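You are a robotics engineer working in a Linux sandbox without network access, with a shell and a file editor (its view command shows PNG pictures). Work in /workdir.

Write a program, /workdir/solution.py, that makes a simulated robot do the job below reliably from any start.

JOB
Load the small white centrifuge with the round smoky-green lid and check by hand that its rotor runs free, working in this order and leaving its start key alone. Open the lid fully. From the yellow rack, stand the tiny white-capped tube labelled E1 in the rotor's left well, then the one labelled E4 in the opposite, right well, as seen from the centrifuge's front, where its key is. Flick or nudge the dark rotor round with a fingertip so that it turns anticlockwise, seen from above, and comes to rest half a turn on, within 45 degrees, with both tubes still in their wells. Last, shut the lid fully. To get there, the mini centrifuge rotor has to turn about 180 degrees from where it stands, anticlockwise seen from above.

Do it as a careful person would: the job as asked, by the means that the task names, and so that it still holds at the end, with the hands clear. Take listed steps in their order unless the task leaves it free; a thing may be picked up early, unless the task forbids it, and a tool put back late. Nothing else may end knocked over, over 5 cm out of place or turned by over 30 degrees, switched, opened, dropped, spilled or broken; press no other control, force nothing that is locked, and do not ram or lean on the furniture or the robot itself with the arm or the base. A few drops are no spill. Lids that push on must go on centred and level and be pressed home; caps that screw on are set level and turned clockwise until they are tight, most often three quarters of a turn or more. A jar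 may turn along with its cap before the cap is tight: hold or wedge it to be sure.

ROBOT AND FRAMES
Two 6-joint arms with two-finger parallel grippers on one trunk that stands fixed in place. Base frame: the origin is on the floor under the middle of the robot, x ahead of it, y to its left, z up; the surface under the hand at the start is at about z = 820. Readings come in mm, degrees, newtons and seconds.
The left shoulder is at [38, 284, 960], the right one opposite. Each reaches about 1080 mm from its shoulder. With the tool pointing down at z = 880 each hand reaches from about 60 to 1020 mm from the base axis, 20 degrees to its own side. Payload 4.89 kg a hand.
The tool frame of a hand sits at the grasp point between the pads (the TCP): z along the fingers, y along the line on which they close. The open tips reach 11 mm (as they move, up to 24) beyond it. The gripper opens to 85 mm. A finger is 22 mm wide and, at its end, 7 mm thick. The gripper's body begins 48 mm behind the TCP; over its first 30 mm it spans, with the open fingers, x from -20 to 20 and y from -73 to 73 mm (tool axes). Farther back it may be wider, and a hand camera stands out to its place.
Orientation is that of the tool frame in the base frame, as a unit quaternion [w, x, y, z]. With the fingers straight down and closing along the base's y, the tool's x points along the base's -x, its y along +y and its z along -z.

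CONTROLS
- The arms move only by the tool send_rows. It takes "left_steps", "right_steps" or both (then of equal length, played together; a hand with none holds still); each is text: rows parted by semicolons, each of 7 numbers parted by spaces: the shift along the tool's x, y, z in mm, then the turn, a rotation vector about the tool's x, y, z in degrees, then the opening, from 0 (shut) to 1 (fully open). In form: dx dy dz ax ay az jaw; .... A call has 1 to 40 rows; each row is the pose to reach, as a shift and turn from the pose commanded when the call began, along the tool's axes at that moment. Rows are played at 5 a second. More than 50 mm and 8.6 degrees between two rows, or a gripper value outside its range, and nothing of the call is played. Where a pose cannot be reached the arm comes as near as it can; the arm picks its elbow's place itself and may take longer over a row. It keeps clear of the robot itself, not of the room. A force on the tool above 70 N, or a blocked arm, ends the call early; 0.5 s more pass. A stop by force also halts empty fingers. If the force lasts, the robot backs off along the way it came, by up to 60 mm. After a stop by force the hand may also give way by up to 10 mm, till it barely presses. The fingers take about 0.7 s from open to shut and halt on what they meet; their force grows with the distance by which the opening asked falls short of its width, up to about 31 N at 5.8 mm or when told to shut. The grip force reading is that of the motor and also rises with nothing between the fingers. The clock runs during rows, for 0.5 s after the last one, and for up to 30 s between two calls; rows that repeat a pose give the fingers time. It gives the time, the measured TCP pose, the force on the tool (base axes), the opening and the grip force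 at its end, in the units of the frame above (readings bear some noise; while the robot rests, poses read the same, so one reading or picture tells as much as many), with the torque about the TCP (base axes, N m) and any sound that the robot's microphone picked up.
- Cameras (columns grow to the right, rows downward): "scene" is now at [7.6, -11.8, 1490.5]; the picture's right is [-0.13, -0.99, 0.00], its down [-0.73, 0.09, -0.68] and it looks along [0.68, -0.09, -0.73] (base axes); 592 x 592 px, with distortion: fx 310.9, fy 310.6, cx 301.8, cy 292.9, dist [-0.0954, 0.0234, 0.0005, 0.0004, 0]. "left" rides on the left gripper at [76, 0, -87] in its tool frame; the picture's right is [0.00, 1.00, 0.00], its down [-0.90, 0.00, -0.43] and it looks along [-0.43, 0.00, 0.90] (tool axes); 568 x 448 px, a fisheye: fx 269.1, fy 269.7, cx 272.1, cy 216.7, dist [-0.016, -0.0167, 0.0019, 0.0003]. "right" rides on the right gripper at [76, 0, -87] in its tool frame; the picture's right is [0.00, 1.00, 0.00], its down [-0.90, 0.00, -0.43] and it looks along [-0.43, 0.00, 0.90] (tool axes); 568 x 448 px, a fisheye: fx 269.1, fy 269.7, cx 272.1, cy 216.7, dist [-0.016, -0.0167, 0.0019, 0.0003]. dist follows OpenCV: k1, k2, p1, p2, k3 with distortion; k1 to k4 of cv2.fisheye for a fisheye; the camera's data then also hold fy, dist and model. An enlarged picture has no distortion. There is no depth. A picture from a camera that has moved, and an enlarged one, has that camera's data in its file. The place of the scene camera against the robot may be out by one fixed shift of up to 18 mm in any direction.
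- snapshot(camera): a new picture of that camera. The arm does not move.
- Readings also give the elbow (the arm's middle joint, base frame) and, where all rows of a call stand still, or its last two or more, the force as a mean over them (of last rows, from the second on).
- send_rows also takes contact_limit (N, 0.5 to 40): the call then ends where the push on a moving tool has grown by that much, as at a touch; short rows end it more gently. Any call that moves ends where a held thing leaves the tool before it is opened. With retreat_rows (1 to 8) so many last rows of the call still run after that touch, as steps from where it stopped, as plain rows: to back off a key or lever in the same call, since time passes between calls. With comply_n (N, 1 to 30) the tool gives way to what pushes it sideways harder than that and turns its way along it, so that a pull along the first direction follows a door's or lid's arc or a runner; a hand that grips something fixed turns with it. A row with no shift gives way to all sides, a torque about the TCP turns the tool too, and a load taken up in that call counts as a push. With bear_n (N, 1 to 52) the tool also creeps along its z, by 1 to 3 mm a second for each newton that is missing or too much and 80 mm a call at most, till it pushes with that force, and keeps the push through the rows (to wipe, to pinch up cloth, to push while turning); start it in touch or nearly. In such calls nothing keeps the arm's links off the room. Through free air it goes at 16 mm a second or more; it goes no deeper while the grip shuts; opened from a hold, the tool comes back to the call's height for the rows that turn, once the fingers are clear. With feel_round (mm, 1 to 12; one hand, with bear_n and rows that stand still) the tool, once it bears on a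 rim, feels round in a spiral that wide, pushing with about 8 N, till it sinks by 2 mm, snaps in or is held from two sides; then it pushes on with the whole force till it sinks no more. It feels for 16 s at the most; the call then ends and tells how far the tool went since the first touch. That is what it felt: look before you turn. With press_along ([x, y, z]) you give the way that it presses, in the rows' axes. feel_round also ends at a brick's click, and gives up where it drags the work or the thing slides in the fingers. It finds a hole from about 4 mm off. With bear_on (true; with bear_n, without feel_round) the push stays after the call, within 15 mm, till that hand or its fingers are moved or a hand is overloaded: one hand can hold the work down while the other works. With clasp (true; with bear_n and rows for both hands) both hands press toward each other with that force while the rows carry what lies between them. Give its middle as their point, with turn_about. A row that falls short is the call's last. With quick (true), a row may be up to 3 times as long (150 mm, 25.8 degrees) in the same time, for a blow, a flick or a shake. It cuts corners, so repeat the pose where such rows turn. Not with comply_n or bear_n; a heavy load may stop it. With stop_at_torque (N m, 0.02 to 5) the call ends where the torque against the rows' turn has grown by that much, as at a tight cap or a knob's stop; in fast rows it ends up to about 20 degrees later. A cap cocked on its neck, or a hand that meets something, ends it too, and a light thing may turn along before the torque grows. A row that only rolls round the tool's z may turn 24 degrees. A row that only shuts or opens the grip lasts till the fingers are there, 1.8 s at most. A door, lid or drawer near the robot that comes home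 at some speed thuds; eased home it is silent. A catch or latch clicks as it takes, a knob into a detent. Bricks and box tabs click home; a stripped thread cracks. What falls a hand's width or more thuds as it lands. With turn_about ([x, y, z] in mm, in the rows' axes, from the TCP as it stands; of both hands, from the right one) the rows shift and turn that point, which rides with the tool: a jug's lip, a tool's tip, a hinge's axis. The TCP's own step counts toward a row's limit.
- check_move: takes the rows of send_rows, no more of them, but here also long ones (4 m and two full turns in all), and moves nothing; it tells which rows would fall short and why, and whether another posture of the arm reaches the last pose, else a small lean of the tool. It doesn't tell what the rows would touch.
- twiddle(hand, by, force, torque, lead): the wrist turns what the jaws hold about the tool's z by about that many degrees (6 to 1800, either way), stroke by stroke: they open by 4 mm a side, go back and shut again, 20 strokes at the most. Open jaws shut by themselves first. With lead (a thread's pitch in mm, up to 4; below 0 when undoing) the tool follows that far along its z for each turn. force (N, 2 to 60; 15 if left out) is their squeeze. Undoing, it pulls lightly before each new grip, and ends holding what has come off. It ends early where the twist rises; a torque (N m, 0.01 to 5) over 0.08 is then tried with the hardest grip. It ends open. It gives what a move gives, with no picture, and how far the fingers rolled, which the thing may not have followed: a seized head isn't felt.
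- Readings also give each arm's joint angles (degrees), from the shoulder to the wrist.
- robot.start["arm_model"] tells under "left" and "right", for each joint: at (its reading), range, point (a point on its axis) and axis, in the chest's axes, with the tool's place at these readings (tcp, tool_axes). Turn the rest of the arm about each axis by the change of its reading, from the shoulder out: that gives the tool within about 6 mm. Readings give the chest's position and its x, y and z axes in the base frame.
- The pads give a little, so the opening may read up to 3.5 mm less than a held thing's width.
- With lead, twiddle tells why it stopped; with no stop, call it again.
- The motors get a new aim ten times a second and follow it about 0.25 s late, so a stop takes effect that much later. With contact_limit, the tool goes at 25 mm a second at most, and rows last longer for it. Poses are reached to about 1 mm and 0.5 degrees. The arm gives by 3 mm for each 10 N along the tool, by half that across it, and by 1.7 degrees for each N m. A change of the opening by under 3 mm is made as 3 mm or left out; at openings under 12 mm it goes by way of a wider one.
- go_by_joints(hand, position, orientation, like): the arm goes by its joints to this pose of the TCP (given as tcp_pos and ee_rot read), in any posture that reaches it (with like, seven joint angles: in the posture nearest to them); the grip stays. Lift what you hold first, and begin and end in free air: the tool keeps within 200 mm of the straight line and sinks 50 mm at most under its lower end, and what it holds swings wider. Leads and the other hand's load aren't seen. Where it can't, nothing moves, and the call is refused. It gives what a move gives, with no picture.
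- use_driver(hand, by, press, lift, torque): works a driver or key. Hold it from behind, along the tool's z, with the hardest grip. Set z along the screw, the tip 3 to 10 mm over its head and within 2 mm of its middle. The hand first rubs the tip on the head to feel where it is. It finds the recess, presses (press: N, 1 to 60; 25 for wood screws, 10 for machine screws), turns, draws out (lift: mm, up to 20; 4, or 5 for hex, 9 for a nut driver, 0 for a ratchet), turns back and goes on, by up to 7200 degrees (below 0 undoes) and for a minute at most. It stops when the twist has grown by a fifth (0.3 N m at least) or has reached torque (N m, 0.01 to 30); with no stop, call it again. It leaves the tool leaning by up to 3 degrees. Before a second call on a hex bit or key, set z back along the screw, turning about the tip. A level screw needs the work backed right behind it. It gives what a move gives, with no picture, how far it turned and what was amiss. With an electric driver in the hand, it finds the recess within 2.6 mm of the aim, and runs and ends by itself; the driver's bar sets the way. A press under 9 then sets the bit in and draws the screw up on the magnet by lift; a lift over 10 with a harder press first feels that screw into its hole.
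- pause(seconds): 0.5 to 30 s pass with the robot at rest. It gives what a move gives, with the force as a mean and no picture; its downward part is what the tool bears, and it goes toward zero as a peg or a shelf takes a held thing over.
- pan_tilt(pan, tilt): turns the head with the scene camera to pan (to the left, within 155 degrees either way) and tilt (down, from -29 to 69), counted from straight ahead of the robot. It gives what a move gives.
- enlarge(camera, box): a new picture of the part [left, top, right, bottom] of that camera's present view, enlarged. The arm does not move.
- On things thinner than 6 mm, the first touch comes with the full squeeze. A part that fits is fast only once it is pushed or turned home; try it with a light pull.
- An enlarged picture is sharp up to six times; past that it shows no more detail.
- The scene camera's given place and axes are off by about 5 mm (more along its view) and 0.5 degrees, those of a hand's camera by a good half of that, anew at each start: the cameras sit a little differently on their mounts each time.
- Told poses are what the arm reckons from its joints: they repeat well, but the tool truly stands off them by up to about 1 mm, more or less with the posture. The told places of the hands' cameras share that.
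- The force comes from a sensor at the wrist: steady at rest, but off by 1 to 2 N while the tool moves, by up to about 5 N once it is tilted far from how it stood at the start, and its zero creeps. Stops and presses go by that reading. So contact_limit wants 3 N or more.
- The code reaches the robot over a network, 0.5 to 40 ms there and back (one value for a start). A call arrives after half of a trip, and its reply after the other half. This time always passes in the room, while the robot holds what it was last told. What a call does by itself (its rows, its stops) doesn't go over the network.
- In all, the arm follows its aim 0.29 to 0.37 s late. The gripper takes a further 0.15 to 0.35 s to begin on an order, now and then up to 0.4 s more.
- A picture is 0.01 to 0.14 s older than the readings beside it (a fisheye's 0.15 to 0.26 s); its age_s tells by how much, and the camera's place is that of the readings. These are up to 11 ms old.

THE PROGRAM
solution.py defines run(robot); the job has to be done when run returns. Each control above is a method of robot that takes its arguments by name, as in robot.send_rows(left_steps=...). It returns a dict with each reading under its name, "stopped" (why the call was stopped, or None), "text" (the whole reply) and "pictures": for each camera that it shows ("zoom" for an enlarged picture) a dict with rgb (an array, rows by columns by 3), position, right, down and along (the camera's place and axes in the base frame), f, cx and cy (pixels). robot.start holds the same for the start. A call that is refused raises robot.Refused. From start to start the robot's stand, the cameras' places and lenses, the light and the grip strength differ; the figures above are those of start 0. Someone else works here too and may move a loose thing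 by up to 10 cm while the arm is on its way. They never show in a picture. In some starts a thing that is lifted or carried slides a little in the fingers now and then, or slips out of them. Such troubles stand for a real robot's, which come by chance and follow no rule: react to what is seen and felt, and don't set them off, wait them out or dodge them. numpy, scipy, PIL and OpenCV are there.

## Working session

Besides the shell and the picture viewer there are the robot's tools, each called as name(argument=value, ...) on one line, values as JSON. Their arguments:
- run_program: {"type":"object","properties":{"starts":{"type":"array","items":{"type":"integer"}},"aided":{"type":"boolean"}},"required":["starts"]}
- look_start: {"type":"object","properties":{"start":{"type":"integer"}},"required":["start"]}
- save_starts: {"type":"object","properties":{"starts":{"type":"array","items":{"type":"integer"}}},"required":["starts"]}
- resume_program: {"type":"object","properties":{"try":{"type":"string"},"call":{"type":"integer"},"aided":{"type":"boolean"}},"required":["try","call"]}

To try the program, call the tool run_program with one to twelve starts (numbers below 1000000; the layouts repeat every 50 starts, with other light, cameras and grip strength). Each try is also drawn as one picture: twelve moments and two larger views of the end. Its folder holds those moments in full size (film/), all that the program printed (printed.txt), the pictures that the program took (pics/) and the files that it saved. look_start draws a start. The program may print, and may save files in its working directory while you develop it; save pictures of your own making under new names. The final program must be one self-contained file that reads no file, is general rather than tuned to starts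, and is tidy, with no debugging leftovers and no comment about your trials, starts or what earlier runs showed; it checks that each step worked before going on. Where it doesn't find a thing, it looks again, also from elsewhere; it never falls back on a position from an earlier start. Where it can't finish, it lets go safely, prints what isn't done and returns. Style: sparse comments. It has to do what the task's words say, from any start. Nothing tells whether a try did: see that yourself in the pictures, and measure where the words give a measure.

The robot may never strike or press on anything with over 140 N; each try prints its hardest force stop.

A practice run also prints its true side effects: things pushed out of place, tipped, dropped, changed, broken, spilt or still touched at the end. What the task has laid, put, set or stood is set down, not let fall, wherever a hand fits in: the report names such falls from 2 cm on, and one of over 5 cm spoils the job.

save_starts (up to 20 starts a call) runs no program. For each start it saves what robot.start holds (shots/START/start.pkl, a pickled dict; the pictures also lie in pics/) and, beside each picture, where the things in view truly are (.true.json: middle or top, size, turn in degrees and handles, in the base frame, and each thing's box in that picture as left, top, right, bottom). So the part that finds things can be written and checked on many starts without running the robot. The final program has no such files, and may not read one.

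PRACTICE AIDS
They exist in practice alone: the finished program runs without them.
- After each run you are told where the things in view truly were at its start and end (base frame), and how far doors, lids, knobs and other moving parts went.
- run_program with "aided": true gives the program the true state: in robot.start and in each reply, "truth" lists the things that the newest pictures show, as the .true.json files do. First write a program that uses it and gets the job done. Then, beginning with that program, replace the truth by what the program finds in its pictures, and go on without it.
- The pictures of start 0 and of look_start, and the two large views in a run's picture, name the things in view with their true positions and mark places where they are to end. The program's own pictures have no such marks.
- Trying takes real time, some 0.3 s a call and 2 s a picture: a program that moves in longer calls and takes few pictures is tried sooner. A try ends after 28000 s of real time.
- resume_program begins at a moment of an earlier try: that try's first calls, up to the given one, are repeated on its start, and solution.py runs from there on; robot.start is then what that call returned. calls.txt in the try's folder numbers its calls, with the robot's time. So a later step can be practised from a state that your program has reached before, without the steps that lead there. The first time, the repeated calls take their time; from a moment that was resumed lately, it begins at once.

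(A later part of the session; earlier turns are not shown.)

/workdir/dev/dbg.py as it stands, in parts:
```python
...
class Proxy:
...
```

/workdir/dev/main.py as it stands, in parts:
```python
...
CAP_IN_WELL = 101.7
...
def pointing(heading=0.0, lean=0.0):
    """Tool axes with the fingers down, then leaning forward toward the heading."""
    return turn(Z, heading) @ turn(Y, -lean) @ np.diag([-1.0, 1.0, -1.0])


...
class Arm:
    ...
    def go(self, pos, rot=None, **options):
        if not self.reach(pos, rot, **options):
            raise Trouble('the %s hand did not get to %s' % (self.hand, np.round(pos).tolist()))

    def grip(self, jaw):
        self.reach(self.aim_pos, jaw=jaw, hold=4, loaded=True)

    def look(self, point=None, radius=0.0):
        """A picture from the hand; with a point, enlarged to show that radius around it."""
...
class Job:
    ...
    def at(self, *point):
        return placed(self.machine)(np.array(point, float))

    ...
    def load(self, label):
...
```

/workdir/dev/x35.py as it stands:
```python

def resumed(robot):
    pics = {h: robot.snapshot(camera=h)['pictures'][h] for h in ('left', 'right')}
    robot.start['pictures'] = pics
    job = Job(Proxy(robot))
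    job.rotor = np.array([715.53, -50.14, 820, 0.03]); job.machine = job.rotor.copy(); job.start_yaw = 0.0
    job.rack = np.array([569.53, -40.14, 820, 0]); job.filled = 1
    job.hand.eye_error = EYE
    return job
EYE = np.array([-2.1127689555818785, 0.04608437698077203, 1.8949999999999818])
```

run_program(starts=[40,41,42,43,44,45], aided=false)

```text
start 40: the program ran to its end; ended at 252 s after 131 calls; force stops 0; side effects: none; picture: runs/021_start40/film.png
truly, at the start (base frame, mm): mini centrifuge lid middle [711.0, 0.0, 935.0], turned to -0.0 degrees (shut 0.0, open 100.0); micro tube middle [560.0, 41.0, 849.0], turned -84.0 degrees; micro tube middle [560.0, -21.0, 849.0], turned -104.0 degrees
truly, at the end (base frame, mm): mini centrifuge lid middle [711.0, 0.0, 935.0], turned to -0.0 degrees (shut 0.0, open 100.0); micro tube middle [714.0, -34.0, 897.0], turned 95.0 degrees; mini centrifuge left well top [714.0, -34.0, 872.0], turned 88.0 degrees; micro tube middle [716.0, 34.0, 897.0], turned 74.0 degrees; mini centrifuge right well top [716.0, 34.0, 872.0], turned 88.0 degrees; mini centrifuge rotor middle [715.0, 0.0, 876.0], turned to 178.0 degrees (shut 0.0, open 360.0); sample tube middle [566.0, 308.0, 879.0], turned -115.0 degrees; sample tube middle [566.0, 279.0, 879.0], turned -74.0 degrees; sample tube middle [566.0, 250.0, 879.0], turned -75.0 degrees; sample tube middle [595.0, 308.0, 879.0], turned -101.0 degrees; sample tube middle [595.0, 279.0, 879.0], turned -102.0 degrees; sample tube middle [566.0, 221.0, 879.0], turned -92.0 degrees; sample tube middle [566.0, 192.0, 879.0], turned -100.0 degrees; tube rack middle [580.0, 250.0, 847.0], turned -90.0 degrees; lab spoon middle [545.0, -332.0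, 822.0], turned -90.0 degrees; block heater setpoint dial middle [641.0, 242.0, 862.0], turned to 0.0 degrees (shut 0.0, open 270.0)
truly, parts that move: mini centrifuge lid turns from 0 (shut) to 100 (open) degrees: -0 at the start, -0 to 100 on the way, -0 at the end; block heater setpoint dial turns from 0 (shut) to 270 (open) degrees: 0 at the start, 0 to 0 on the way, 0 at the end; block heater power switch turns from -7 (shut) to 7 (open) degrees: -7 at the start, -7 to -7 on the way, -7 at the end; lab timer add key slides from 0 (shut) to 2 (open) mm: -0 at the start, -0 to -0 on the way, -0 at the end; lab timer start key slides from 0 (shut) to 2 (open) mm: -0 at the start, -0 to -0 on the way, -0 at the end; mini centrifuge start key slides from 0 (shut) to 2 (open) mm: -0 at the start, -0 to -0 on the way, -0 at the end; mini centrifuge rotor turns from 0 (shut) to 360 (open) degrees: 0 at the start, 0 to 178 on the way, 178 at the end; middle island cupboard left drawer slides from 0 (shut) to 390 (open) mm: 0 at the start, 0 to 0 on the way, 0 at the end
Done: both tubes are loaded, the rotor ran free for half a turn and the lid is shut.

start 41: the program ran to its end; ended at 247 s after 130 calls; force stops 0; side effects: none; picture: runs/021_start41/film.png
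truly, at the start (base frame, mm): mini centrifuge lid middle [711.0, 50.0, 935.0], turned to -0.0 degrees (shut 0.0, open 100.0); micro tube middle [560.0, 91.0, 849.0], turned -84.0 degrees; micro tube middle [560.0, 29.0, 849.0], turned -104.0 degrees; sample tube middle [566.0, 300.0, 879.0], turned -75.0 degrees; sample tube middle [566.0, 271.0, 879.0], turned -92.0 degrees; sample tube middle [566.0, 329.0, 879.0], turned -74.0 degrees; sample tube middle [566.0, 242.0, 879.0], turned -100.0 degrees; sample tube middle [566.0, 358.0, 879.0], turned -115.0 degrees; sample tube middle [595.0, 329.0, 879.0], turned -102.0 degrees; sample tube middle [595.0, 358.0, 879.0], turned -101.0 degrees; tube rack middle [580.0, 300.0, 847.0], turned -90.0 degrees; block heater setpoint dial middle [641.0, 292.0, 862.0], turned to 0.0 degrees (shut 0.0, open 270.0); block heater power switch middle [644.0, 236.0, 866.0], turned to -7.0 degrees (shut -7.0, open 7.0); lab bottle middle [899.0, 290.0, 1206.0], turned -89.0 degrees; lab bottle middle [900.0, 191.0, 1206.0], turned -71.0 degrees; mini centrifuge start key middle [613.0, 85.0, 847.0], slid to -0.0 (shut 0.0, open 2.0)
truly, at the end (base frame, mm): mini centrifuge lid middle [711.0, 50.0, 935.0], turned to -0.0 degrees (shut 0.0, open 100.0); micro tube middle [715.0, 16.0, 897.0], turned 95.0 degrees; mini centrifuge left well top [714.0, 16.0, 872.0], turned 89.0 degrees; micro tube middle [716.0, 84.0, 897.0], turned 74.0 degrees; mini centrifuge right well top [716.0, 84.0, 872.0], turned 89.0 degrees; mini centrifuge rotor middle [715.0, 50.0, 876.0], turned to 178.6 degrees (shut 0.0, open 360.0); sample tube middle [566.0, 329.0, 879.0], turned -74.0 degrees; sample tube middle [566.0, 358.0, 879.0],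 turned -115.0 degrees; sample tube middle [566.0, 300.0, 879.0], turned -75.0 degrees; sample tube middle [566.0, 271.0, 879.0], turned -92.0 degrees; sample tube middle [566.0, 242.0, 879.0], turned -100.0 degrees; sample tube middle [595.0, 329.0, 879.0], turned -102.0 degrees; sample tube middle [595.0, 358.0, 879.0], turned -101.0 degrees; tube rack middle [580.0, 300.0, 847.0], turned -90.0 degrees; lab spoon middle [545.0, -282.0, 822.0], turned -90.0 degrees; lab timer add key middle [598.0, -394.0, 843.0], slid to -0.0 (shut 0.0, open 2.0)
truly, parts that move: mini centrifuge lid turns from 0 (shut) to 100 (open) degrees: -0 at the start, -0 to 100 on the way, -0 at the end; block heater setpoint dial turns from 0 (shut) to 270 (open) degrees: 0 at the start, 0 to 0 on the way, 0 at the end; block heater power switch turns from -7 (shut) to 7 (open) degrees: -7 at the start, -7 to -7 on the way, -7 at the end; mini centrifuge start key slides from 0 (shut) to 2 (open) mm: -0 at the start, -0 to -0 on the way, -0 at the end; lab timer add key slides from 0 (shut) to 2 (open) mm: -0 at the start, -0 to -0 on the way, -0 at the end; lab timer start key slides from 0 (shut) to 2 (open) mm: -0 at the start, -0 to -0 on the way, -0 at the end; lab timer clear key slides from 0 (shut) to 2 (open) mm: -0 at the start, -0 to -0 on the way, -0 at the end; mini centrifuge rotor turns from 0 (shut) to 360 (open) degrees: 0 at the start, 0 to 178.6 on the way, 178.6 at the end
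Done: both tubes are loaded, the rotor ran free for half a turn and the lid is shut.

start 42: the program ran to its end; ended at 252 s after 132 calls; force stops 0; side effects: none; picture: runs/021_start42/film.png
truly, at the start (base frame, mm): mini centrifuge lid middle [711.0, -50.0, 935.0], turned to -0.0 degrees (shut 0.0, open 100.0); micro tube middle [560.0, -9.0, 849.0], turned -84.0 degrees; micro tube middle [560.0, -71.0, 849.0], turned -104.0 degrees; lab spoon middle [545.0, -382.0, 822.0], turned -90.0 degrees; beaker middle [650.0, -400.0, 857.0], turned -90.0 degrees; reagent bottle middle [887.0, -276.0, 1190.0], turned -95.0 degrees; reagent bottle middle [890.0, -356.0, 1190.0], turned -70.0 degrees; reagent bottle middle [892.0, -194.0, 1190.0], turned -78.0 degrees; test weight middle [680.0, -200.0, 843.0], turned 180.0 degrees; lab timer add key middle [598.0, -493.0, 843.0], slid to -0.0 (shut 0.0, open 2.0); reagent bottle middle [887.0, -431.0, 1190.0], turned -73.0 degrees; lab timer start key middle [594.0, -517.0, 843.0], slid to -0.0 (shut 0.0, open 2.0); reagent bottle middle [890.0, -112.0, 1190.0], turned -71.0 degrees
truly, at the end (base frame, mm): mini centrifuge lid middle [711.0, -50.0, 935.0], turned to -0.0 degrees (shut 0.0, open 100.0); micro tube middle [714.0, -83.0, 897.0], turned 103.0 degrees; mini centrifuge left well top [714.0, -84.0, 872.0], turned 89.0 degrees; micro tube middle [716.0, -16.0, 897.0], turned 75.0 degrees; mini centrifuge right well top [716.0, -16.0, 872.0], turned 89.0 degrees; mini centrifuge rotor middle [715.0, -50.0, 876.0], turned to 178.4 degrees (shut 0.0, open 360.0); sample tube middle [566.0, 258.0, 879.0], turned -115.0 degrees; sample tube middle [566.0, 229.0, 879.0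], turned -74.0 degrees; sample tube middle [595.0, 258.0, 879.0], turned -101.0 degrees; sample tube middle [566.0, 200.0, 879.0], turned -75.0 degrees; sample tube middle [595.0, 229.0, 879.0], turned -102.0 degrees; sample tube middle [566.0, 171.0, 879.0], turned -92.0 degrees; sample tube middle [566.0, 142.0, 879.0], turned -100.0 degrees; lab spoon middle [545.0, -382.0, 822.0], turned -90.0 degrees; beaker middle [590.0, 460.0, 857.0], turned -90.0 degrees; tube rack middle [580.0, 200.0, 847.0], turned -90.0 degrees
truly, parts that move: mini centrifuge lid turns from 0 (shut) to 100 (open) degrees: -0 at the start, -0 to 100 on the way, -0 at the end; lab timer add key slides from 0 (shut) to 2 (open) mm: -0 at the start, -0 to -0 on the way, -0 at the end; lab timer start key slides from 0 (shut) to 2 (open) mm: -0 at the start, -0 to -0 on the way, -0 at the end; block heater setpoint dial turns from 0 (shut) to 270 (open) degrees: 0 at the start, 0 to 0 on the way, 0 at the end; mini centrifuge start key slides from 0 (shut) to 2 (open) mm: -0 at the start, -0 to -0 on the way, -0 at the end; block heater power switch turns from -7 (shut) to 7 (open) degrees: -7 at the start, -7 to -7 on the way, -7 at the end; mini centrifuge rotor turns from 0 (shut) to 360 (open) degrees: 0 at the start, 0 to 178.4 on the way, 178.4 at the end; middle island cupboard left drawer slides from 0 (shut) to 390 (open) mm: 0 at the start, 0 to 0 on the way, 0 at the end
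Done: both tubes are loaded, the rotor ran free for half a turn and the lid is shut.

start 43: the program ran to its end; ended at 246 s after 132 calls; force stops 0; side effects: none; picture: runs/021_start43/film.png
truly, at the start (base frame, mm): mini centrifuge lid middle [711.0, 0.0, 935.0], turned to -0.0 degrees (shut 0.0, open 100.0); micro tube middle [560.0, 41.0, 849.0], turned -84.0 degrees; micro tube middle [560.0, -21.0, 849.0], turned -104.0 degrees; sample tube middle [566.0, 221.0, 879.0], turned -92.0 degrees; sample tube middle [566.0, 250.0, 879.0], turned -75.0 degrees; sample tube middle [566.0, 192.0, 879.0], turned -100.0 degrees; sample tube middle [566.0, 279.0, 879.0], turned -74.0 degrees; sample tube middle [566.0, 308.0, 879.0], turned -115.0 degrees; sample tube middle [595.0, 279.0, 879.0], turned -102.0 degrees; sample tube middle [595.0, 308.0, 879.0], turned -101.0 degrees; tube rack middle [580.0, 250.0, 847.0], turned -90.0 degrees; micro tube rack middle [570.0, 10.0, 831.0], turned -90.0 degrees; reagent bottle middle [887.0, -226.0, 1190.0], turned -95.0 degrees; test weight middle [680.0, -150.0, 843.0], turned 180.0 degrees
truly, at the end (base frame, mm): mini centrifuge lid middle [711.0, 0.0, 935.0], turned to -0.0 degrees (shut 0.0, open 100.0); micro tube middle [715.0, -33.0, 897.0], turned 96.0 degrees; mini centrifuge left well top [715.0, -34.0, 872.0], turned 89.0 degrees; micro tube middle [715.0, 34.0, 897.0], turned 74.0 degrees; mini centrifuge right well top [716.0, 34.0, 872.0], turned 89.0 degrees; mini centrifuge rotor middle [715.0, 0.0, 876.0], turned to 179.0 degrees (shut 0.0, open 360.0); sample tube middle [566.0, 308.0, 879.0], turned -115.0 degrees; sample tube middle [566.0, 279.0, 879.0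], turned -74.0 degrees; sample tube middle [566.0, 250.0, 879.0], turned -75.0 degrees; sample tube middle [595.0, 308.0, 879.0], turned -101.0 degrees; sample tube middle [595.0, 279.0, 879.0], turned -102.0 degrees; sample tube middle [566.0, 221.0, 879.0], turned -92.0 degrees; sample tube middle [566.0, 192.0, 879.0], turned -100.0 degrees; tube rack middle [580.0, 250.0, 847.0], turned -90.0 degrees; lab spoon middle [545.0, -332.0, 822.0], turned -90.0 degrees; block heater setpoint dial middle [641.0, 242.0, 862.0], turned to 0.0 degrees (shut 0.0, open 270.0)
truly, parts that move: mini centrifuge lid turns from 0 (shut) to 100 (open) degrees: -0 at the start, -0 to 100 on the way, -0 at the end; block heater setpoint dial turns from 0 (shut) to 270 (open) degrees: 0 at the start, 0 to 0 on the way, 0 at the end; block heater power switch turns from -7 (shut) to 7 (open) degrees: -7 at the start, -7 to -7 on the way, -7 at the end; lab timer add key slides from 0 (shut) to 2 (open) mm: -0 at the start, -0 to -0 on the way, -0 at the end; lab timer start key slides from 0 (shut) to 2 (open) mm: -0 at the start, -0 to -0 on the way, -0 at the end; mini centrifuge start key slides from 0 (shut) to 2 (open) mm: -0 at the start, -0 to -0 on the way, -0 at the end; mini centrifuge rotor turns from 0 (shut) to 360 (open) degrees: 0 at the start, 0 to 179 on the way, 179 at the end; middle island cupboard left drawer slides from 0 (shut) to 390 (open) mm: 0 at the start, 0 to 0 on the way, 0 at the end
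Done: both tubes are loaded, the rotor ran free for half a turn and the lid is shut.

start 44: the program ran to its end; ended at 250 s after 129 calls; force stops 0; side effects: none; picture: runs/021_start44/film.png
truly, at the start (base frame, mm): mini centrifuge lid middle [711.0, 50.0, 935.0], turned to -0.0 degrees (shut 0.0, open 100.0); micro tube middle [560.0, 91.0, 849.0], turned -84.0 degrees; micro tube middle [560.0, 29.0, 849.0], turned -104.0 degrees; lab spoon middle [545.0, -282.0, 822.0], turned -90.0 degrees; reagent bottle middle [887.0, -176.0, 1190.0], turned -95.0 degrees; beaker middle [650.0, -300.0, 857.0], turned -90.0 degrees
truly, at the end (base frame, mm): mini centrifuge lid middle [711.0, 50.0, 935.0], turned to -0.0 degrees (shut 0.0, open 100.0); micro tube middle [715.0, 16.0, 897.0], turned 95.0 degrees; mini centrifuge left well top [714.0, 16.0, 872.0], turned 89.0 degrees; micro tube middle [716.0, 84.0, 897.0], turned 75.0 degrees; mini centrifuge right well top [716.0, 84.0, 872.0], turned 89.0 degrees; mini centrifuge rotor middle [715.0, 50.0, 876.0], turned to 178.7 degrees (shut 0.0, open 360.0); sample tube middle [566.0, 329.0, 879.0], turned -74.0 degrees; sample tube middle [566.0, 300.0, 879.0], turned -75.0 degrees; sample tube middle [566.0, 358.0, 879.0], turned -115.0 degrees; sample tube middle [566.0, 271.0, 879.0], turned -92.0 degrees; sample tube middle [566.0, 242.0, 879.0], turned -100.0 degrees; sample tube middle [595.0, 329.0, 879.0], turned -102.0 degrees; sample tube middle [595.0, 358.0, 879.0], turned -101.0 degrees; tube rack middle [580.0, 300.0, 847.0], turned -90.0 degrees; lab spoon middle [545.0, -282.0, 822.0], turned -90.0 degrees; lab timer add key middle [598.0, -393.0, 843.0],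 slid to -0.0 (shut 0.0, open 2.0)
truly, parts that move: mini centrifuge lid turns from 0 (shut) to 100 (open) degrees: -0 at the start, -0 to 100 on the way, -0 at the end; block heater setpoint dial turns from 0 (shut) to 270 (open) degrees: 0 at the start, 0 to 0 on the way, 0 at the end; block heater power switch turns from -7 (shut) to 7 (open) degrees: -7 at the start, -7 to -7 on the way, -7 at the end; lab timer add key slides from 0 (shut) to 2 (open) mm: -0 at the start, -0 to -0 on the way, -0 at the end; lab timer start key slides from 0 (shut) to 2 (open) mm: -0 at the start, -0 to -0 on the way, -0 at the end; lab timer clear key slides from 0 (shut) to 2 (open) mm: -0 at the start, -0 to -0 on the way, -0 at the end; mini centrifuge start key slides from 0 (shut) to 2 (open) mm: -0 at the start, -0 to -0 on the way, -0 at the end; mini centrifuge rotor turns from 0 (shut) to 360 (open) degrees: 0 at the start, -0.2 to 178.7 on the way, 178.7 at the end
Done: both tubes are loaded, the rotor ran free for half a turn and the lid is shut.

start 45: the program ran to its end; ended at 248 s after 131 calls; force stops 0; side effects: none; picture: runs/021_start45/film.png
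truly, at the start (base frame, mm): mini centrifuge lid middle [711.0, -50.0, 935.0], turned to -0.0 degrees (shut 0.0, open 100.0); micro tube middle [560.0, -9.0, 849.0], turned -84.0 degrees; micro tube middle [560.0, -71.0, 849.0], turned -104.0 degrees; reagent bottle middle [887.0, -276.0, 1190.0], turned -95.0 degrees; test weight middle [680.0, -200.0, 843.0], turned 180.0 degrees; reagent bottle middle [892.0, -194.0, 1190.0], turned -78.0 degrees; beaker middle [650.0, -400.0, 857.0], turned -90.0 degrees; lab spoon middle [545.0, -382.0, 822.0], turned -90.0 degrees; reagent bottle middle [890.0, -356.0, 1190.0], turned -70.0 degrees; reagent bottle middle [890.0, -112.0, 1190.0], turned -71.0 degrees; sample tube middle [566.0, 142.0, 879.0], turned -100.0 degrees; micro tube rack middle [570.0, -40.0, 831.0], turned -90.0 degrees; sample tube middle [566.0, 171.0, 879.0], turned -92.0 degrees; sample tube middle [566.0, 200.0, 879.0], turned -75.0 degrees; mini centrifuge start key middle [613.0, -15.0, 847.0], slid to -0.0 (shut 0.0, open 2.0); conical flask middle [790.0, -240.0, 890.0], turned -90.0 degrees
truly, at the end (base frame, mm): mini centrifuge lid middle [711.0, -50.0, 935.0], turned to -0.0 degrees (shut 0.0, open 100.0); micro tube middle [713.0, -84.0, 897.0], turned 95.0 degrees; mini centrifuge left well top [714.0, -84.0, 872.0], turned 88.0 degrees; micro tube middle [716.0, -17.0, 897.0], turned 74.0 degrees; mini centrifuge right well top [716.0, -16.0, 872.0], turned 88.0 degrees; mini centrifuge rotor middle [715.0, -50.0, 876.0], turned to 178.1 degrees (shut 0.0, open 360.0); sample tube middle [566.0, 258.0, 879.0], turned -115.0 degrees; sample tube middle [566.0, 229.0, 879.0], turned -74.0 degrees; sample tube middle [595.0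, 258.0, 879.0], turned -101.0 degrees; sample tube middle [566.0, 200.0, 879.0], turned -75.0 degrees; sample tube middle [595.0, 229.0, 879.0], turned -102.0 degrees; sample tube middle [566.0, 171.0, 879.0], turned -92.0 degrees; sample tube middle [566.0, 142.0, 879.0], turned -100.0 degrees; lab spoon middle [545.0, -382.0, 822.0], turned -90.0 degrees; tube rack middle [580.0, 200.0, 847.0], turned -90.0 degrees; beaker middle [590.0, 460.0, 857.0], turned -90.0 degrees
truly, parts that move: mini centrifuge lid turns from 0 (shut) to 100 (open) degrees: -0 at the start, -0 to 100 on the way, -0 at the end; mini centrifuge start key slides from 0 (shut) to 2 (open) mm: -0 at the start, -0 to -0 on the way, -0 at the end; block heater setpoint dial turns from 0 (shut) to 270 (open) degrees: 0 at the start, 0 to 0 on the way, 0 at the end; lab timer add key slides from 0 (shut) to 2 (open) mm: -0 at the start, -0 to -0 on the way, -0 at the end; block heater power switch turns from -7 (shut) to 7 (open) degrees: -7 at the start, -7 to -7 on the way, -7 at the end; mini centrifuge rotor turns from 0 (shut) to 360 (open) degrees: 0 at the start, 0 to 178.1 on the way, 178.1 at the end; middle island cupboard left drawer slides from 0 (shut) to 390 (open) mm: 0 at the start, 0 to 0 on the way, 0 at the end
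Done: both tubes are loaded, the rotor ran free for half a turn and the lid is shut.
```

View /workdir/runs/021_start40/film.png

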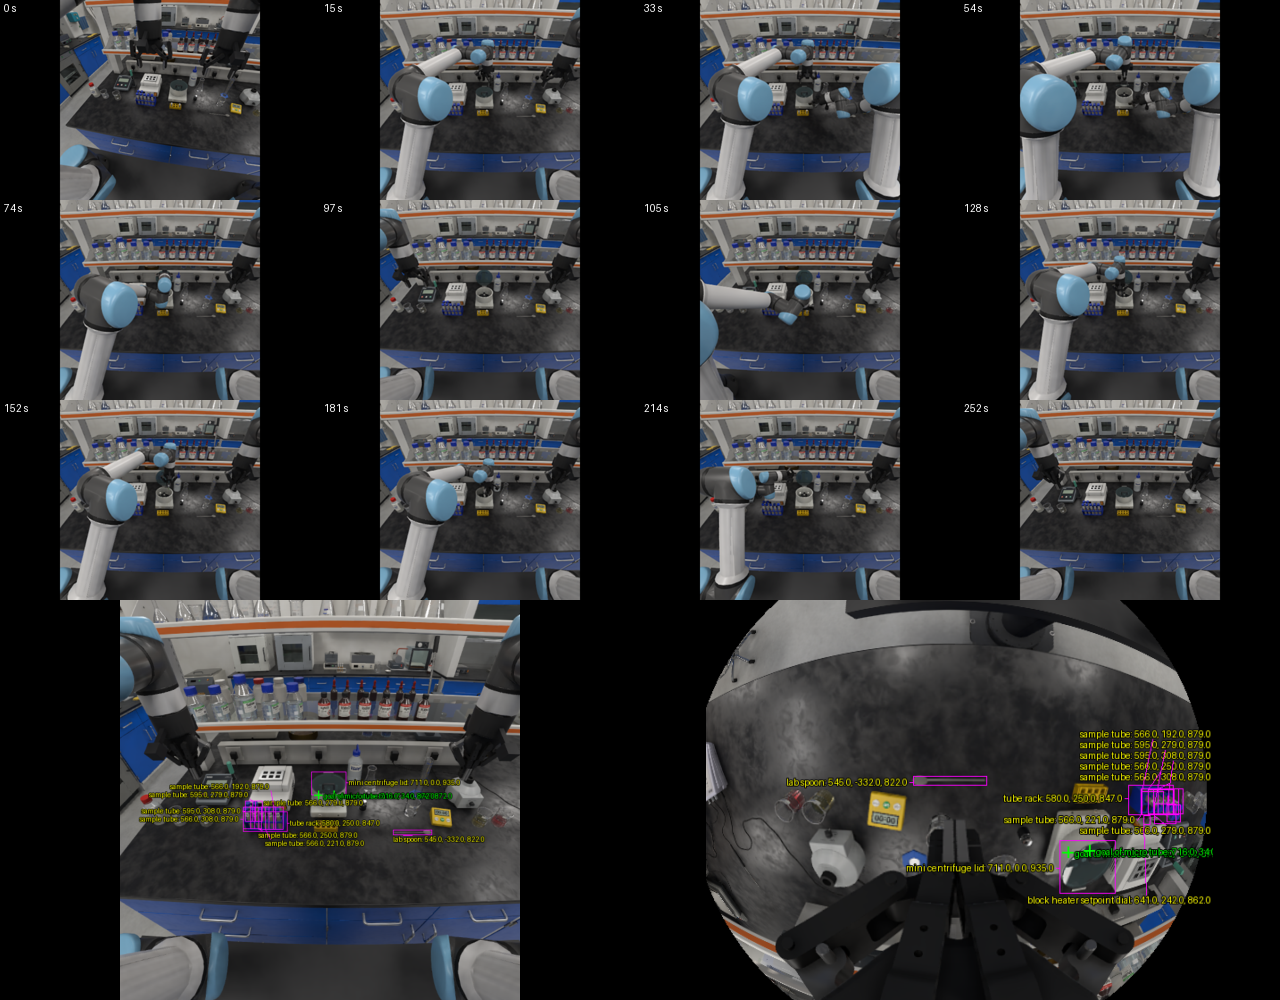

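```bash
cd /workdir && ls runs/020_start35 runs/020_start35/pics; cat dev/clr.py | head -40; python - <<'E'
import pickle,glob
s=pickle.load(open(sorted(glob.glob('shots/*/start.pkl'))[0],'rb'))
for j in s['arm_model']['left']['joints'] if 'joints' in s['arm_model']['left'] else [s['arm_model']['left']]: print(j)
E
```

```text
runs/020_start35:
calls.txt
film
film.png
log.txt
p002.pkl
p004.pkl
p006.pkl
p008.pkl
pics
printed.txt
solution.py

runs/020_start35/pics:
104_left.json
104_left.png
105_right.json
105_right.png
108_zoom.json
108_zoom.png
110_zoom.json
110_zoom.png
112_zoom.json
112_zoom.png
114_zoom.json
114_zoom.png
from lib import *
from scipy.spatial import cKDTree
def boxpts(x0,x1,y0,y1,z0,z1,st=4):
    g=[np.linspace(a,b,max(2,int((b-a)/st)+1)) for a,b in((x0,x1),(y0,y1),(z0,z1))]
    return np.stack(np.meshgrid(*g),-1).reshape(-1,3)
def grip(openw,camw=45):
    P=[]
    for z in np.arange(24,-100,-3.):
        d=24-z
        if openw==0:
            w=np.interp(d,[0,6,7,36,44,93,124],[6,6,12,12,24,63,45]);t=11 if d<36 else 20
            P.append(boxpts(-t,t,-w,w,z,z))
        elif z<12:
            w=np.interp(-z,[-11,20,48,78,100],[openw/2+7,openw/2+15,73,73,45]);t=11 if z>-20 else 20
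            P.append(boxpts(-t,t,-w,w,z,z))
    a=np.radians(np.arange(0,360,6))
    for z in np.arange(-100,-260,-4.):
        r=37.5 if z>-150 else 48
        P.append(np.c_[r*np.cos(a),r*np.sin(a),a*0+z])
    P.append(boxpts(-53,-33,-25,25,-125,-75))
    P.append(boxpts(55,103,-camw,camw,-118,-76))
    return np.vstack(P)
if __name__=='__main__':
  GL=grip(85);GR=grip(0)
  for tip,az,tilt in [([-163,-41],65,45),([-162,-26],65,45),([-162,-35],75,45),([-162,-35],85,45),([-162,-35],75,50),([-162,-30],80,50),([-164,-30],85,50),([-164,-26],90,50),([-164,-35],90,50),([-164,-35],80,52)]:
    Ro=aim(az,tilt);po=np.array([*tip,-67])-24*Ro[:,2]+4*Z
    A=GR@Ro.T+po
    T=cKDTree(A);R0=aim(0,55);p0=np.array([-125,0,30.])
    ds=[T.query(GL@R0.T+p0-k*R0[:,2])[0].min() for k in (0,15,30,50)]
    m=A[:,2]<8
    bowl=(np.hypot(A[m,0]+80,A[m,1])-71).min()
    print(tip,az,tilt,'left',np.round(ds),'bowl %.1f'%bowl,'lowest cam z %.0f'%(932+(boxpts(55,103,-45,45,-118,-76)@Ro.T+po)[:,2].min()), 'cam xy', (np.array([103,0,-76])@Ro.T+po)[:2]+[843,50])
{'at': [9.15, 0.23, 0.0, 79.13, 79.35, 90.0, 9.14], 'range': [[-170.0, 170.0], [-95.0, 112.0], [0.0, 0.0], [2.0, 164.0], [-66.0, 273.0], [-170.0, 170.0], [-175.0, 175.0]], 'point': [[60.0, 420.0, 0.0], [38.1, 283.8, 0.0], [38.1, 283.8, 0.0], [60.6, 412.8, 425.0], [441.0, 351.6, 497.4], [420.8, 226.2, 497.4], [519.5, 210.3, 397.4]], 'axis': [[0.0, 0.0, -1.0], [0.159, 0.9873, 0.0], [0.0, 0.0, 0.0], [0.159, 0.9873, 0.0], [-0.159, -0.9873, 0.0], [0.9873, -0.159, -0.0001], [0.0001, -0.0001, 1.0]], 'slides': [False, False, False, False, False, False, False], 'tcp': [519.5, 210.3, 255.3], 'tool_axes': [[-1.0, 0.0002, 0.0001], [0.0002, 1.0, 0.0001], [-0.0001, 0.0001, -1.0]]}
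```

```bash
cd /workdir && cat > dev/x3.py <<'E'
def pics(job):
    h = job.hand
    for stand, r in (((-36, 45, 215), 170), ((-36, -45, 215), 170), ((-10, 30, 190), 85), ((-10, -30, 190), 85)):
        h.go(job.at(*stand), pointing(), jaw=1); h.look(job.at(-115 if r > 100 else 0, 0, 6 if r > 100 else 60), r)
def run(robot):
    job = resumed(robot); h = job.hand; h.jaw = 0
    h.go(job.at(-35, -33, 192), pointing()); h.grip(0.27)
    pics(job)
    cap = job.at(0, 34, CAP_IN_WELL)
    h.go(cap + 45 * Z, pointing(), jaw=0.35); h.go(cap + 5 * Z, step=5); h.grip(0); h.go(cap + 40 * Z, step=6); h.go(job.at(0, 34, 192))
    h.go(job.at(-85, 36, 192), pointing()); h.grip(0.27)
    pics(job)
E
cat dev/main.py dev/dbg.py dev/x35.py dev/x3.py > solution.py
```

```text
(no output)
```

resume_program(try="019_start35", call=79, aided=true)

```text
start 35: the program crashed; ended at 149 s after 3 calls; force stops 0; side effects: none; picture: runs/022_start35/film.png
truly, at the start (base frame, mm): mini centrifuge lid middle [711.0, -50.0, 935.0], turned to -0.0 degrees (shut 0.0, open 100.0); micro tube middle [560.0, -9.0, 849.0], turned -84.0 degrees; micro tube middle [560.0, -71.0, 849.0], turned -104.0 degrees; reagent bottle middle [887.0, -276.0, 1190.0], turned -95.0 degrees; reagent bottle middle [892.0, -194.0, 1190.0], turned -78.0 degrees; reagent bottle middle [890.0, -112.0, 1190.0], turned -71.0 degrees; test weight middle [680.0, -200.0, 843.0], turned 180.0 degrees; sample tube middle [566.0, 142.0, 879.0], turned -100.0 degrees; sample tube middle [566.0, 171.0, 879.0], turned -92.0 degrees; reagent bottle middle [887.0, -431.0, 1190.0], turned -73.0 degrees; beaker middle [650.0, -400.0, 857.0], turned -90.0 degrees; reagent bottle middle [887.0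, -31.0, 1190.0], turned -82.0 degrees; sample tube middle [566.0, 200.0, 879.0], turned -75.0 degrees; lab spoon middle [545.0, -382.0, 822.0], turned -90.0 degrees; sample tube middle [566.0, 229.0, 879.0], turned -74.0 degrees; micro tube rack middle [570.0, -40.0, 831.0], turned -90.0 degrees
truly, at the end (base frame, mm): mini centrifuge lid middle [810.0, -50.0, 1012.0], turned to 100.0 degrees (shut 0.0, open 100.0); micro tube middle [715.0, -16.0, 897.0], turned -84.0 degrees; mini centrifuge left well top [715.0, -16.0, 872.0], turned -90.0 degrees; micro tube middle [599.0, -63.0, 826.0], turned -16.0 degrees; mini centrifuge right well top [715.0, -84.0, 872.0], turned -90.0 degrees; mini centrifuge rotor middle [715.0, -50.0, 876.0], turned to -0.2 degrees (shut 0.0, open 360.0); mini centrifuge middle [708.0, -50.0, 874.0], turned -90.0 degrees; mini centrifuge start key middle [613.0, -15.0, 847.0], slid to -0.0 (shut 0.0, open 2.0); micro tube rack middle [570.0, -40.0, 831.0], turned -90.0 degrees; test weight middle [680.0, -200.0, 843.0], turned 180.0 degrees; wash bottle cap middle [870.0, -180.0, 998.0], turned -90.0 degrees; conical flask middle [790.0, -240.0, 890.0], turned -90.0 degrees; block heater power switch middle [644.0, 136.0, 866.0], turned to -7.0 degrees (shut -7.0, open 7.0); sample tube middle [566.0, 142.0, 879.0], turned -100.0 degrees; wash bottle middle [890.0, -180.0, 901.0], turned -90.0 degrees; reagent bottle middle [887.0, -31.0, 1190.0], turned -82.0 degrees
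truly, parts that move: mini centrifuge lid turns from 0 (shut) to 100 (open) degrees: -0 at the start, -0 to 100 on the way, 100 at the end; block heater setpoint dial turns from 0 (shut) to 270 (open) degrees: 0 at the start, 0 to 0 on the way, 0 at the end; lab timer add key slides from 0 (shut) to 2 (open) mm: -0 at the start, -0 to -0 on the way, -0 at the end; block heater power switch turns from -7 (shut) to 7 (open) degrees: -7 at the start, -7 to -7 on the way, -7 at the end; middle island cupboard left drawer slides from 0 (shut) to 390 (open) mm: 0 at the start, 0 to 0 on the way, 0 at the end; mini centrifuge rotor turns from 0 (shut) to 360 (open) degrees: -0.2 at the start, -0.2 to -0.2 on the way, -0.2 at the end; mini centrifuge start key slides from 0 (shut) to 2 (open) mm: -0 at the start, -0 to -0 on the way, -0 at the end
Traceback (most recent call last):
  File "solution.py", line 757, in run
    h.go(job.at(-35, -33, 192), pointing()); h.grip(0.27)
    ~~~~^^^^^^^^^^^^^^^^^^^^^^^^^^^^^^^^^^^
  File "solution.py", line 295, in go
    raise Trouble('the %s hand did not get to %s' % (self.hand, np.round(pos).tolist()))
<run_path>.Trouble: the left hand did not get to [681.0, -83.0, 1012.0]
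```

```bash
cd /workdir && grep -n -E "pick|SURVEY|fit_rack" runs/019_start36/log.txt | cut -c1-170; grep -E "insert|tubes_stand" runs/019_start36/log.txt | cut -c1-150 | head -14
```

```text
13:    SURVEY [714.92  -1.01 820.    -0.25] [-2.71  0.61  1.53]
54:    SURVEY [714.8   -0.8  820.    -0.05] [-3.    0.69  1.56]
57:#46 PIC load>pick>find_tube>rack_places>scene_views {'lid': ([810.0, 0.0], 100.0), 'rotor': ([715.0, 0.0], 0.0)} [([560.0, 41.0, 849.0], 0), ([560.0, -21.0, 849.0], 0)
61:#49 PIC load>pick>find_tube {'lid': ([810.0, 0.0], 100.0), 'mini centrifuge': ([708.0, 0.0], -90.0), 'rotor': ([715.0, 0.0], 0.0), 'micro tube rack': ([570.0, 10.0], -
62:    fit_rack [569.33   9.22 820.    -0.08] 0.754554
72:#51 PIC load>pick>find_tube {'lid': ([810.0, 0.0], 100.0), 'mini centrifuge': ([708.0, 0.0], -90.0), 'rotor': ([715.0, 0.0], 0.0), 'micro tube rack': ([570.0, 10.0], -
75:#52 l pick 5 to [559.3  40.  915.7] err [-0.4  0.2  0.5] f [-0.5 -0.3  0.5] o 33.6 t 105.1  
76:#53 PIC load>pick {'lid': ([810.0, 0.0], 100.0), 'mini centrifuge': ([708.0, 0.0], -90.0), 'rotor': ([715.0, 0.0], 0.0), 'micro tube rack': ([570.0, 10.0], -90.0)} [([
78:#54 l pick 2 to [558.9  39.8 905.7] err [ 0.   0.2 -0.3] f [0.2 0.1 0.6] o 33.6 t 106.2  
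79:#55 l pick 7 to [558.9  39.8 878.7] err [-0.3  0.1  0.4] f [ 0.2 -0.4  0.5] o 33.6 t 108.2  
80:#56 l pick 5 to [558.7  39.8 878.9] err [-0.1  0.1 -0.8] f [-0.2 -0.3  0.3] o 12.8 t 110.5  
81:#57 l pick 6 to [558.9  39.8 905.7] err [-0.1  0.4 -0.7] f [-0.1 -0.2 -0.3] o 12.8 t 112.3  
82:#58 l pick 7 to [ 558.9   39.8 1012. ] err [ 0.5 -0.1 -0.1] f [-0.2  0.4 -0.2] o 12.8 t 114.4  
98:#70 PIC load>pick>find_tube {'lid': ([810.0, 0.0], 100.0), 'mini centrifuge': ([708.0, 0.0], -90.0), 'rotor': ([715.0, 0.0], -0.0), 'micro tube rack': ([570.0, 10.0], 
99:    fit_rack [569.23   9.42 820.    -0.3 ] 0.8304849
109:#72 PIC load>pick>find_tube {'lid': ([810.0, 0.0], 100.0), 'mini centrifuge': ([708.0, 0.0], -90.0), 'rotor': ([715.0, 0.0], -0.0), 'micro tube rack': ([570.0, 10.0],
111:#73 l pick 5 to [559.  -21.4 915.7] err [0.  0.3 0.3] f [-0.1 -0.1 -0.1] o 33.9 t 138.3  
112:#74 PIC load>pick {'lid': ([810.0, 0.0], 100.0), 'mini centrifuge': ([708.0, 0.0], -90.0), 'rotor': ([715.0, 0.0], -0.0), 'micro tube rack': ([570.0, 10.0], -90.0)} [
114:#75 l pick 2 to [559.1 -21.7 905.7] err [ 0.   0.5 -0.2] f [-0.4 -0.2  0.3] o 33.9 t 139.4  
115:#76 l pick 7 to [559.1 -21.7 878.7] err [-0.1  0.1  0.2] f [0.3 0.1 0.3] o 33.9 t 141.5  
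116:#77 l pick 5 to [559.  -21.6 878.8] err [0.1 0.  0.1] f [-0.3  0.1  0.5] o 12.8 t 143.5  
117:#78 l pick 6 to [559.1 -21.7 905.7] err [-0.4 -0.6 -0.5] f [-0.1 -0.3 -0.4] o 12.8 t 145.4  
118:#79 l pick 7 to [ 559.1  -21.7 1012. ] err [ 0.3 -0.4  0. ] f [-0.1  0.1  0.1] o 12.8 t 147.4  
#59 l insert 9 to [ 714.8   33.2 1012. ] err [ 0.4 -0.3 -0.3] f [-0.1 -0.4 -0.1] o 12.8 t 116.9  
#60 l insert 9 to [714.8  33.2 975.1] err [ 0.3 -0.   0.1] f [-0.1 -0.2  0.3] o 12.8 t 119.3  
#61 PIC load>insert>see_rotor {'lid': ([810.0, 0.0], 100.0), 'mini centrifuge': ([708.0, 0.0], -90.0), 'rotor': ([715.0, 0.0], 0.0), 'micro tube rack'
#62 l insert 7 to [714.7  33.2 952.1] err [-0.3 -0.2  0.3] f [ 0.  -0.6  0. ] o 12.8 t 121.5  
#63 l insert 21 to [714.7  33.2 923.1] err [ 0.  -0.3  3. ] f [-0.3  0.   0.8] o 12.8 t 126.3 SHORT stopped in row 21 (left hand): the force on the to
#64 l insert 5 to [714.7  32.9 926.1] err [0.  0.  0.1] f [-0.1 -0.3  0.1] o 23.2 t 128.1  
#65 l insert 4 to [714.7  32.9 970. ] err [-0.1  0.  -0.2] f [0.2 0.1 0.3] o 23.2 t 129.6  
#66 l tubes_stand 3 to [714.8  -0.8 990. ] err [-0.3  0.2 -0.1] f [0.1 0.2 0. ] o 85.1 t 131.5  
#67 PIC load>tubes_stand>see_rotor {'lid': ([810.0, 0.0], 100.0), 'mini centrifuge': ([708.0, 0.0], -90.0), 'rotor': ([715.0, 0.0], -0.0), 'micro tube
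#80 l insert 9 to [ 714.6  -34.7 1012. ] err [ 0.3  0.6 -0.5] f [-0.5 -0.2  0.3] o 12.8 t 149.9  
#81 l insert 9 to [714.6 -34.7 975.9] err [0.5 0.4 0.1] f [-0.1  0.1  0.6] o 12.8 t 152.4  
#82 PIC load>insert>see_rotor {'lid': ([810.0, 0.0], 100.0), 'mini centrifuge': ([708.0, 0.0], -90.0), 'rotor': ([715.0, 0.0], -0.0), 'micro tube rack
#83 l insert 7 to [715.  -34.6 952.9] err [-0.1  0.2  0.4] f [0.2 0.4 0. ] o 12.8 t 154.6  
#84 l insert 21 to [715.  -34.6 923.9] err [-0.1  0.4  2.7] f [ 0.1 -0.3  0.8] o 12.8 t 159.3 SHORT stopped in row 21 (left hand): the force on the to
```

```bash
cd /workdir && cat > dev/x36.py <<'E'

def resumed(robot):
    pics = {h: robot.snapshot(camera=h)['pictures'][h] for h in ('left', 'right')}
    robot.start['pictures'] = pics
    job = Job(Proxy(robot))
    job.rotor = np.array([714.7, -0.8, 820, 0.0]); job.machine = job.rotor.copy(); job.start_yaw = 0.0
    job.rack = np.array([569.3, 9.3, 820, 0]); job.filled = 1
    job.hand.eye_error = np.array([-3.0, 0.69, 1.56]); job.hand.jaw = 0
    return job
E
cat dev/main.py dev/dbg.py dev/x36.py dev/x3.py > solution.py
```

```text
(no output)
```

resume_program(try="019_start36", call=79, aided=true)

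```text
start 36: the program ran to its end; ended at 177 s after 27 calls; force stops 0; side effects: none; picture: runs/023_start36/film.png
truly, at the start (base frame, mm): mini centrifuge lid middle [711.0, 0.0, 935.0], turned to -0.0 degrees (shut 0.0, open 100.0); micro tube middle [560.0, 41.0, 849.0], turned -84.0 degrees; micro tube middle [560.0, -21.0, 849.0], turned -104.0 degrees; sample tube middle [566.0, 221.0, 879.0], turned -92.0 degrees; sample tube middle [566.0, 192.0, 879.0], turned -100.0 degrees; sample tube middle [566.0, 250.0, 879.0], turned -75.0 degrees; sample tube middle [566.0, 279.0, 879.0], turned -74.0 degrees; sample tube middle [595.0, 279.0, 879.0], turned -102.0 degrees; sample tube middle [566.0, 308.0, 879.0], turned -115.0 degrees; sample tube middle [595.0, 308.0, 879.0], turned -101.0 degrees; block heater power switch middle [644.0, 186.0, 866.0], turned to -7.0 degrees (shut -7.0, open 7.0); block heater setpoint dial middle [641.0, 242.0, 862.0], turned to 0.0 degrees (shut 0.0, open 270.0); tube rack middle [580.0, 250.0, 847.0], turned -90.0 degrees; lab bottle middle [899.0, 240.0, 1206.0], turned -89.0 degrees; lab bottle middle [900.0, 141.0, 1206.0], turned -71.0 degrees; lab bottle middle [908.0, 346.0, 1223.0], turned -104.0 degrees
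truly, at the end (base frame, mm): mini centrifuge lid middle [810.0, 0.0, 1012.0], turned to 100.0 degrees (shut 0.0, open 100.0); micro tube middle [607.0, 47.0, 826.0], turned 9.0 degrees; mini centrifuge left well top [715.0, 34.0, 872.0], turned -90.0 degrees; micro tube middle [680.0, -32.0, 897.0], turned -109.0 degrees; mini centrifuge right well top [715.0, -34.0, 872.0], turned -90.0 degrees; mini centrifuge rotor middle [715.0, 0.0, 876.0], turned to 0.0 degrees (shut 0.0, open 360.0); mini centrifuge middle [708.0, 0.0, 874.0], turned -90.0 degrees; mini centrifuge start key middle [613.0, 35.0, 847.0], slid to -0.0 (shut 0.0, open 2.0); wash bottle cap middle [870.0, -130.0, 998.0], turned -90.0 degrees; test weight middle [680.0, -150.0, 843.0], turned 180.0 degrees; micro tube rack middle [570.0, 10.0, 831.0], turned -90.0 degrees; conical flask middle [790.0, -190.0, 890.0], turned -90.0 degrees; wash bottle middle [890.0, -130.0, 901.0], turned -90.0 degrees; reagent bottle middle [887.0, 19.0, 1190.0], turned -82.0 degrees; block heater power switch middle [644.0, 186.0, 866.0], turned to -7.0 degrees (shut -7.0, open 7.0); mini centrifuge cord middle [911.0, 24.0, 839.0]
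truly, parts that move: mini centrifuge lid turns from 0 (shut) to 100 (open) degrees: -0 at the start, -0 to 100 on the way, 100 at the end; block heater power switch turns from -7 (shut) to 7 (open) degrees: -7 at the start, -7 to -7 on the way, -7 at the end; block heater setpoint dial turns from 0 (shut) to 270 (open) degrees: 0 at the start, 0 to 0 on the way, 0 at the end; lab timer add key slides from 0 (shut) to 2 (open) mm: -0 at the start, -0 to -0 on the way, -0 at the end; lab timer start key slides from 0 (shut) to 2 (open) mm: -0 at the start, -0 to -0 on the way, -0 at the end; middle island cupboard left drawer slides from 0 (shut) to 390 (open) mm: 0 at the start, 0 to 0 on the way, 0 at the end; mini centrifuge rotor turns from 0 (shut) to 360 (open) degrees: -0 at the start, -0 to -0 on the way, 0 at the end; mini centrifuge start key slides from 0 (shut) to 2 (open) mm: -0 at the start, -0 to -0 on the way, -0 at the end
```

```bash
cd /workdir && grep PIC runs/023_start36/log.txt | tail -1 | cut -c1-400; python - <<'E'
import pickle,glob,cv2,numpy as np
fs=sorted(glob.glob('runs/023_start36/p*.pkl'))
ims=[cv2.resize(pickle.load(open(f,'rb'))['pic']['rgb'],(520,520),interpolation=cv2.INTER_AREA) for f in (fs[4],fs[5],fs[6],fs[7])]
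cv2.imwrite('m.png',np.vstack([np.hstack(ims[:2]),np.hstack(ims[2:])])[:,:,::-1])
print([x for x in pickle.load(open(fs[5],'rb'))['truth'] if x['name']=='micro tube'])
E
```

```text
#25 PIC  {'lid': ([810.0, 0.0], 100.0), 'mini centrifuge': ([708.0, 0.0], -90.0), 'rotor': ([715.0, 0.0], 0.0), 'micro tube rack': ([570.0, 10.0], -90.0)} [([607.0, 47.0, 826.0], 88), ([680.0, -32.0, 897.0], 0)]
[{'name': 'micro tube', 'centre': [607.0, 47.0, 826.0], 'size': [13.0, 13.0, 51.0], 'yaw': 9.0, 'tilt': 88, 'foot_top_z': [817.0, 835.0]}, {'name': 'micro tube', 'centre': [680.0, -32.0, 897.0], 'size': [13.0, 13.0, 51.0], 'yaw': -109.0, 'tilt': 0, 'foot_top_z': [872.0, 923.0]}]
```

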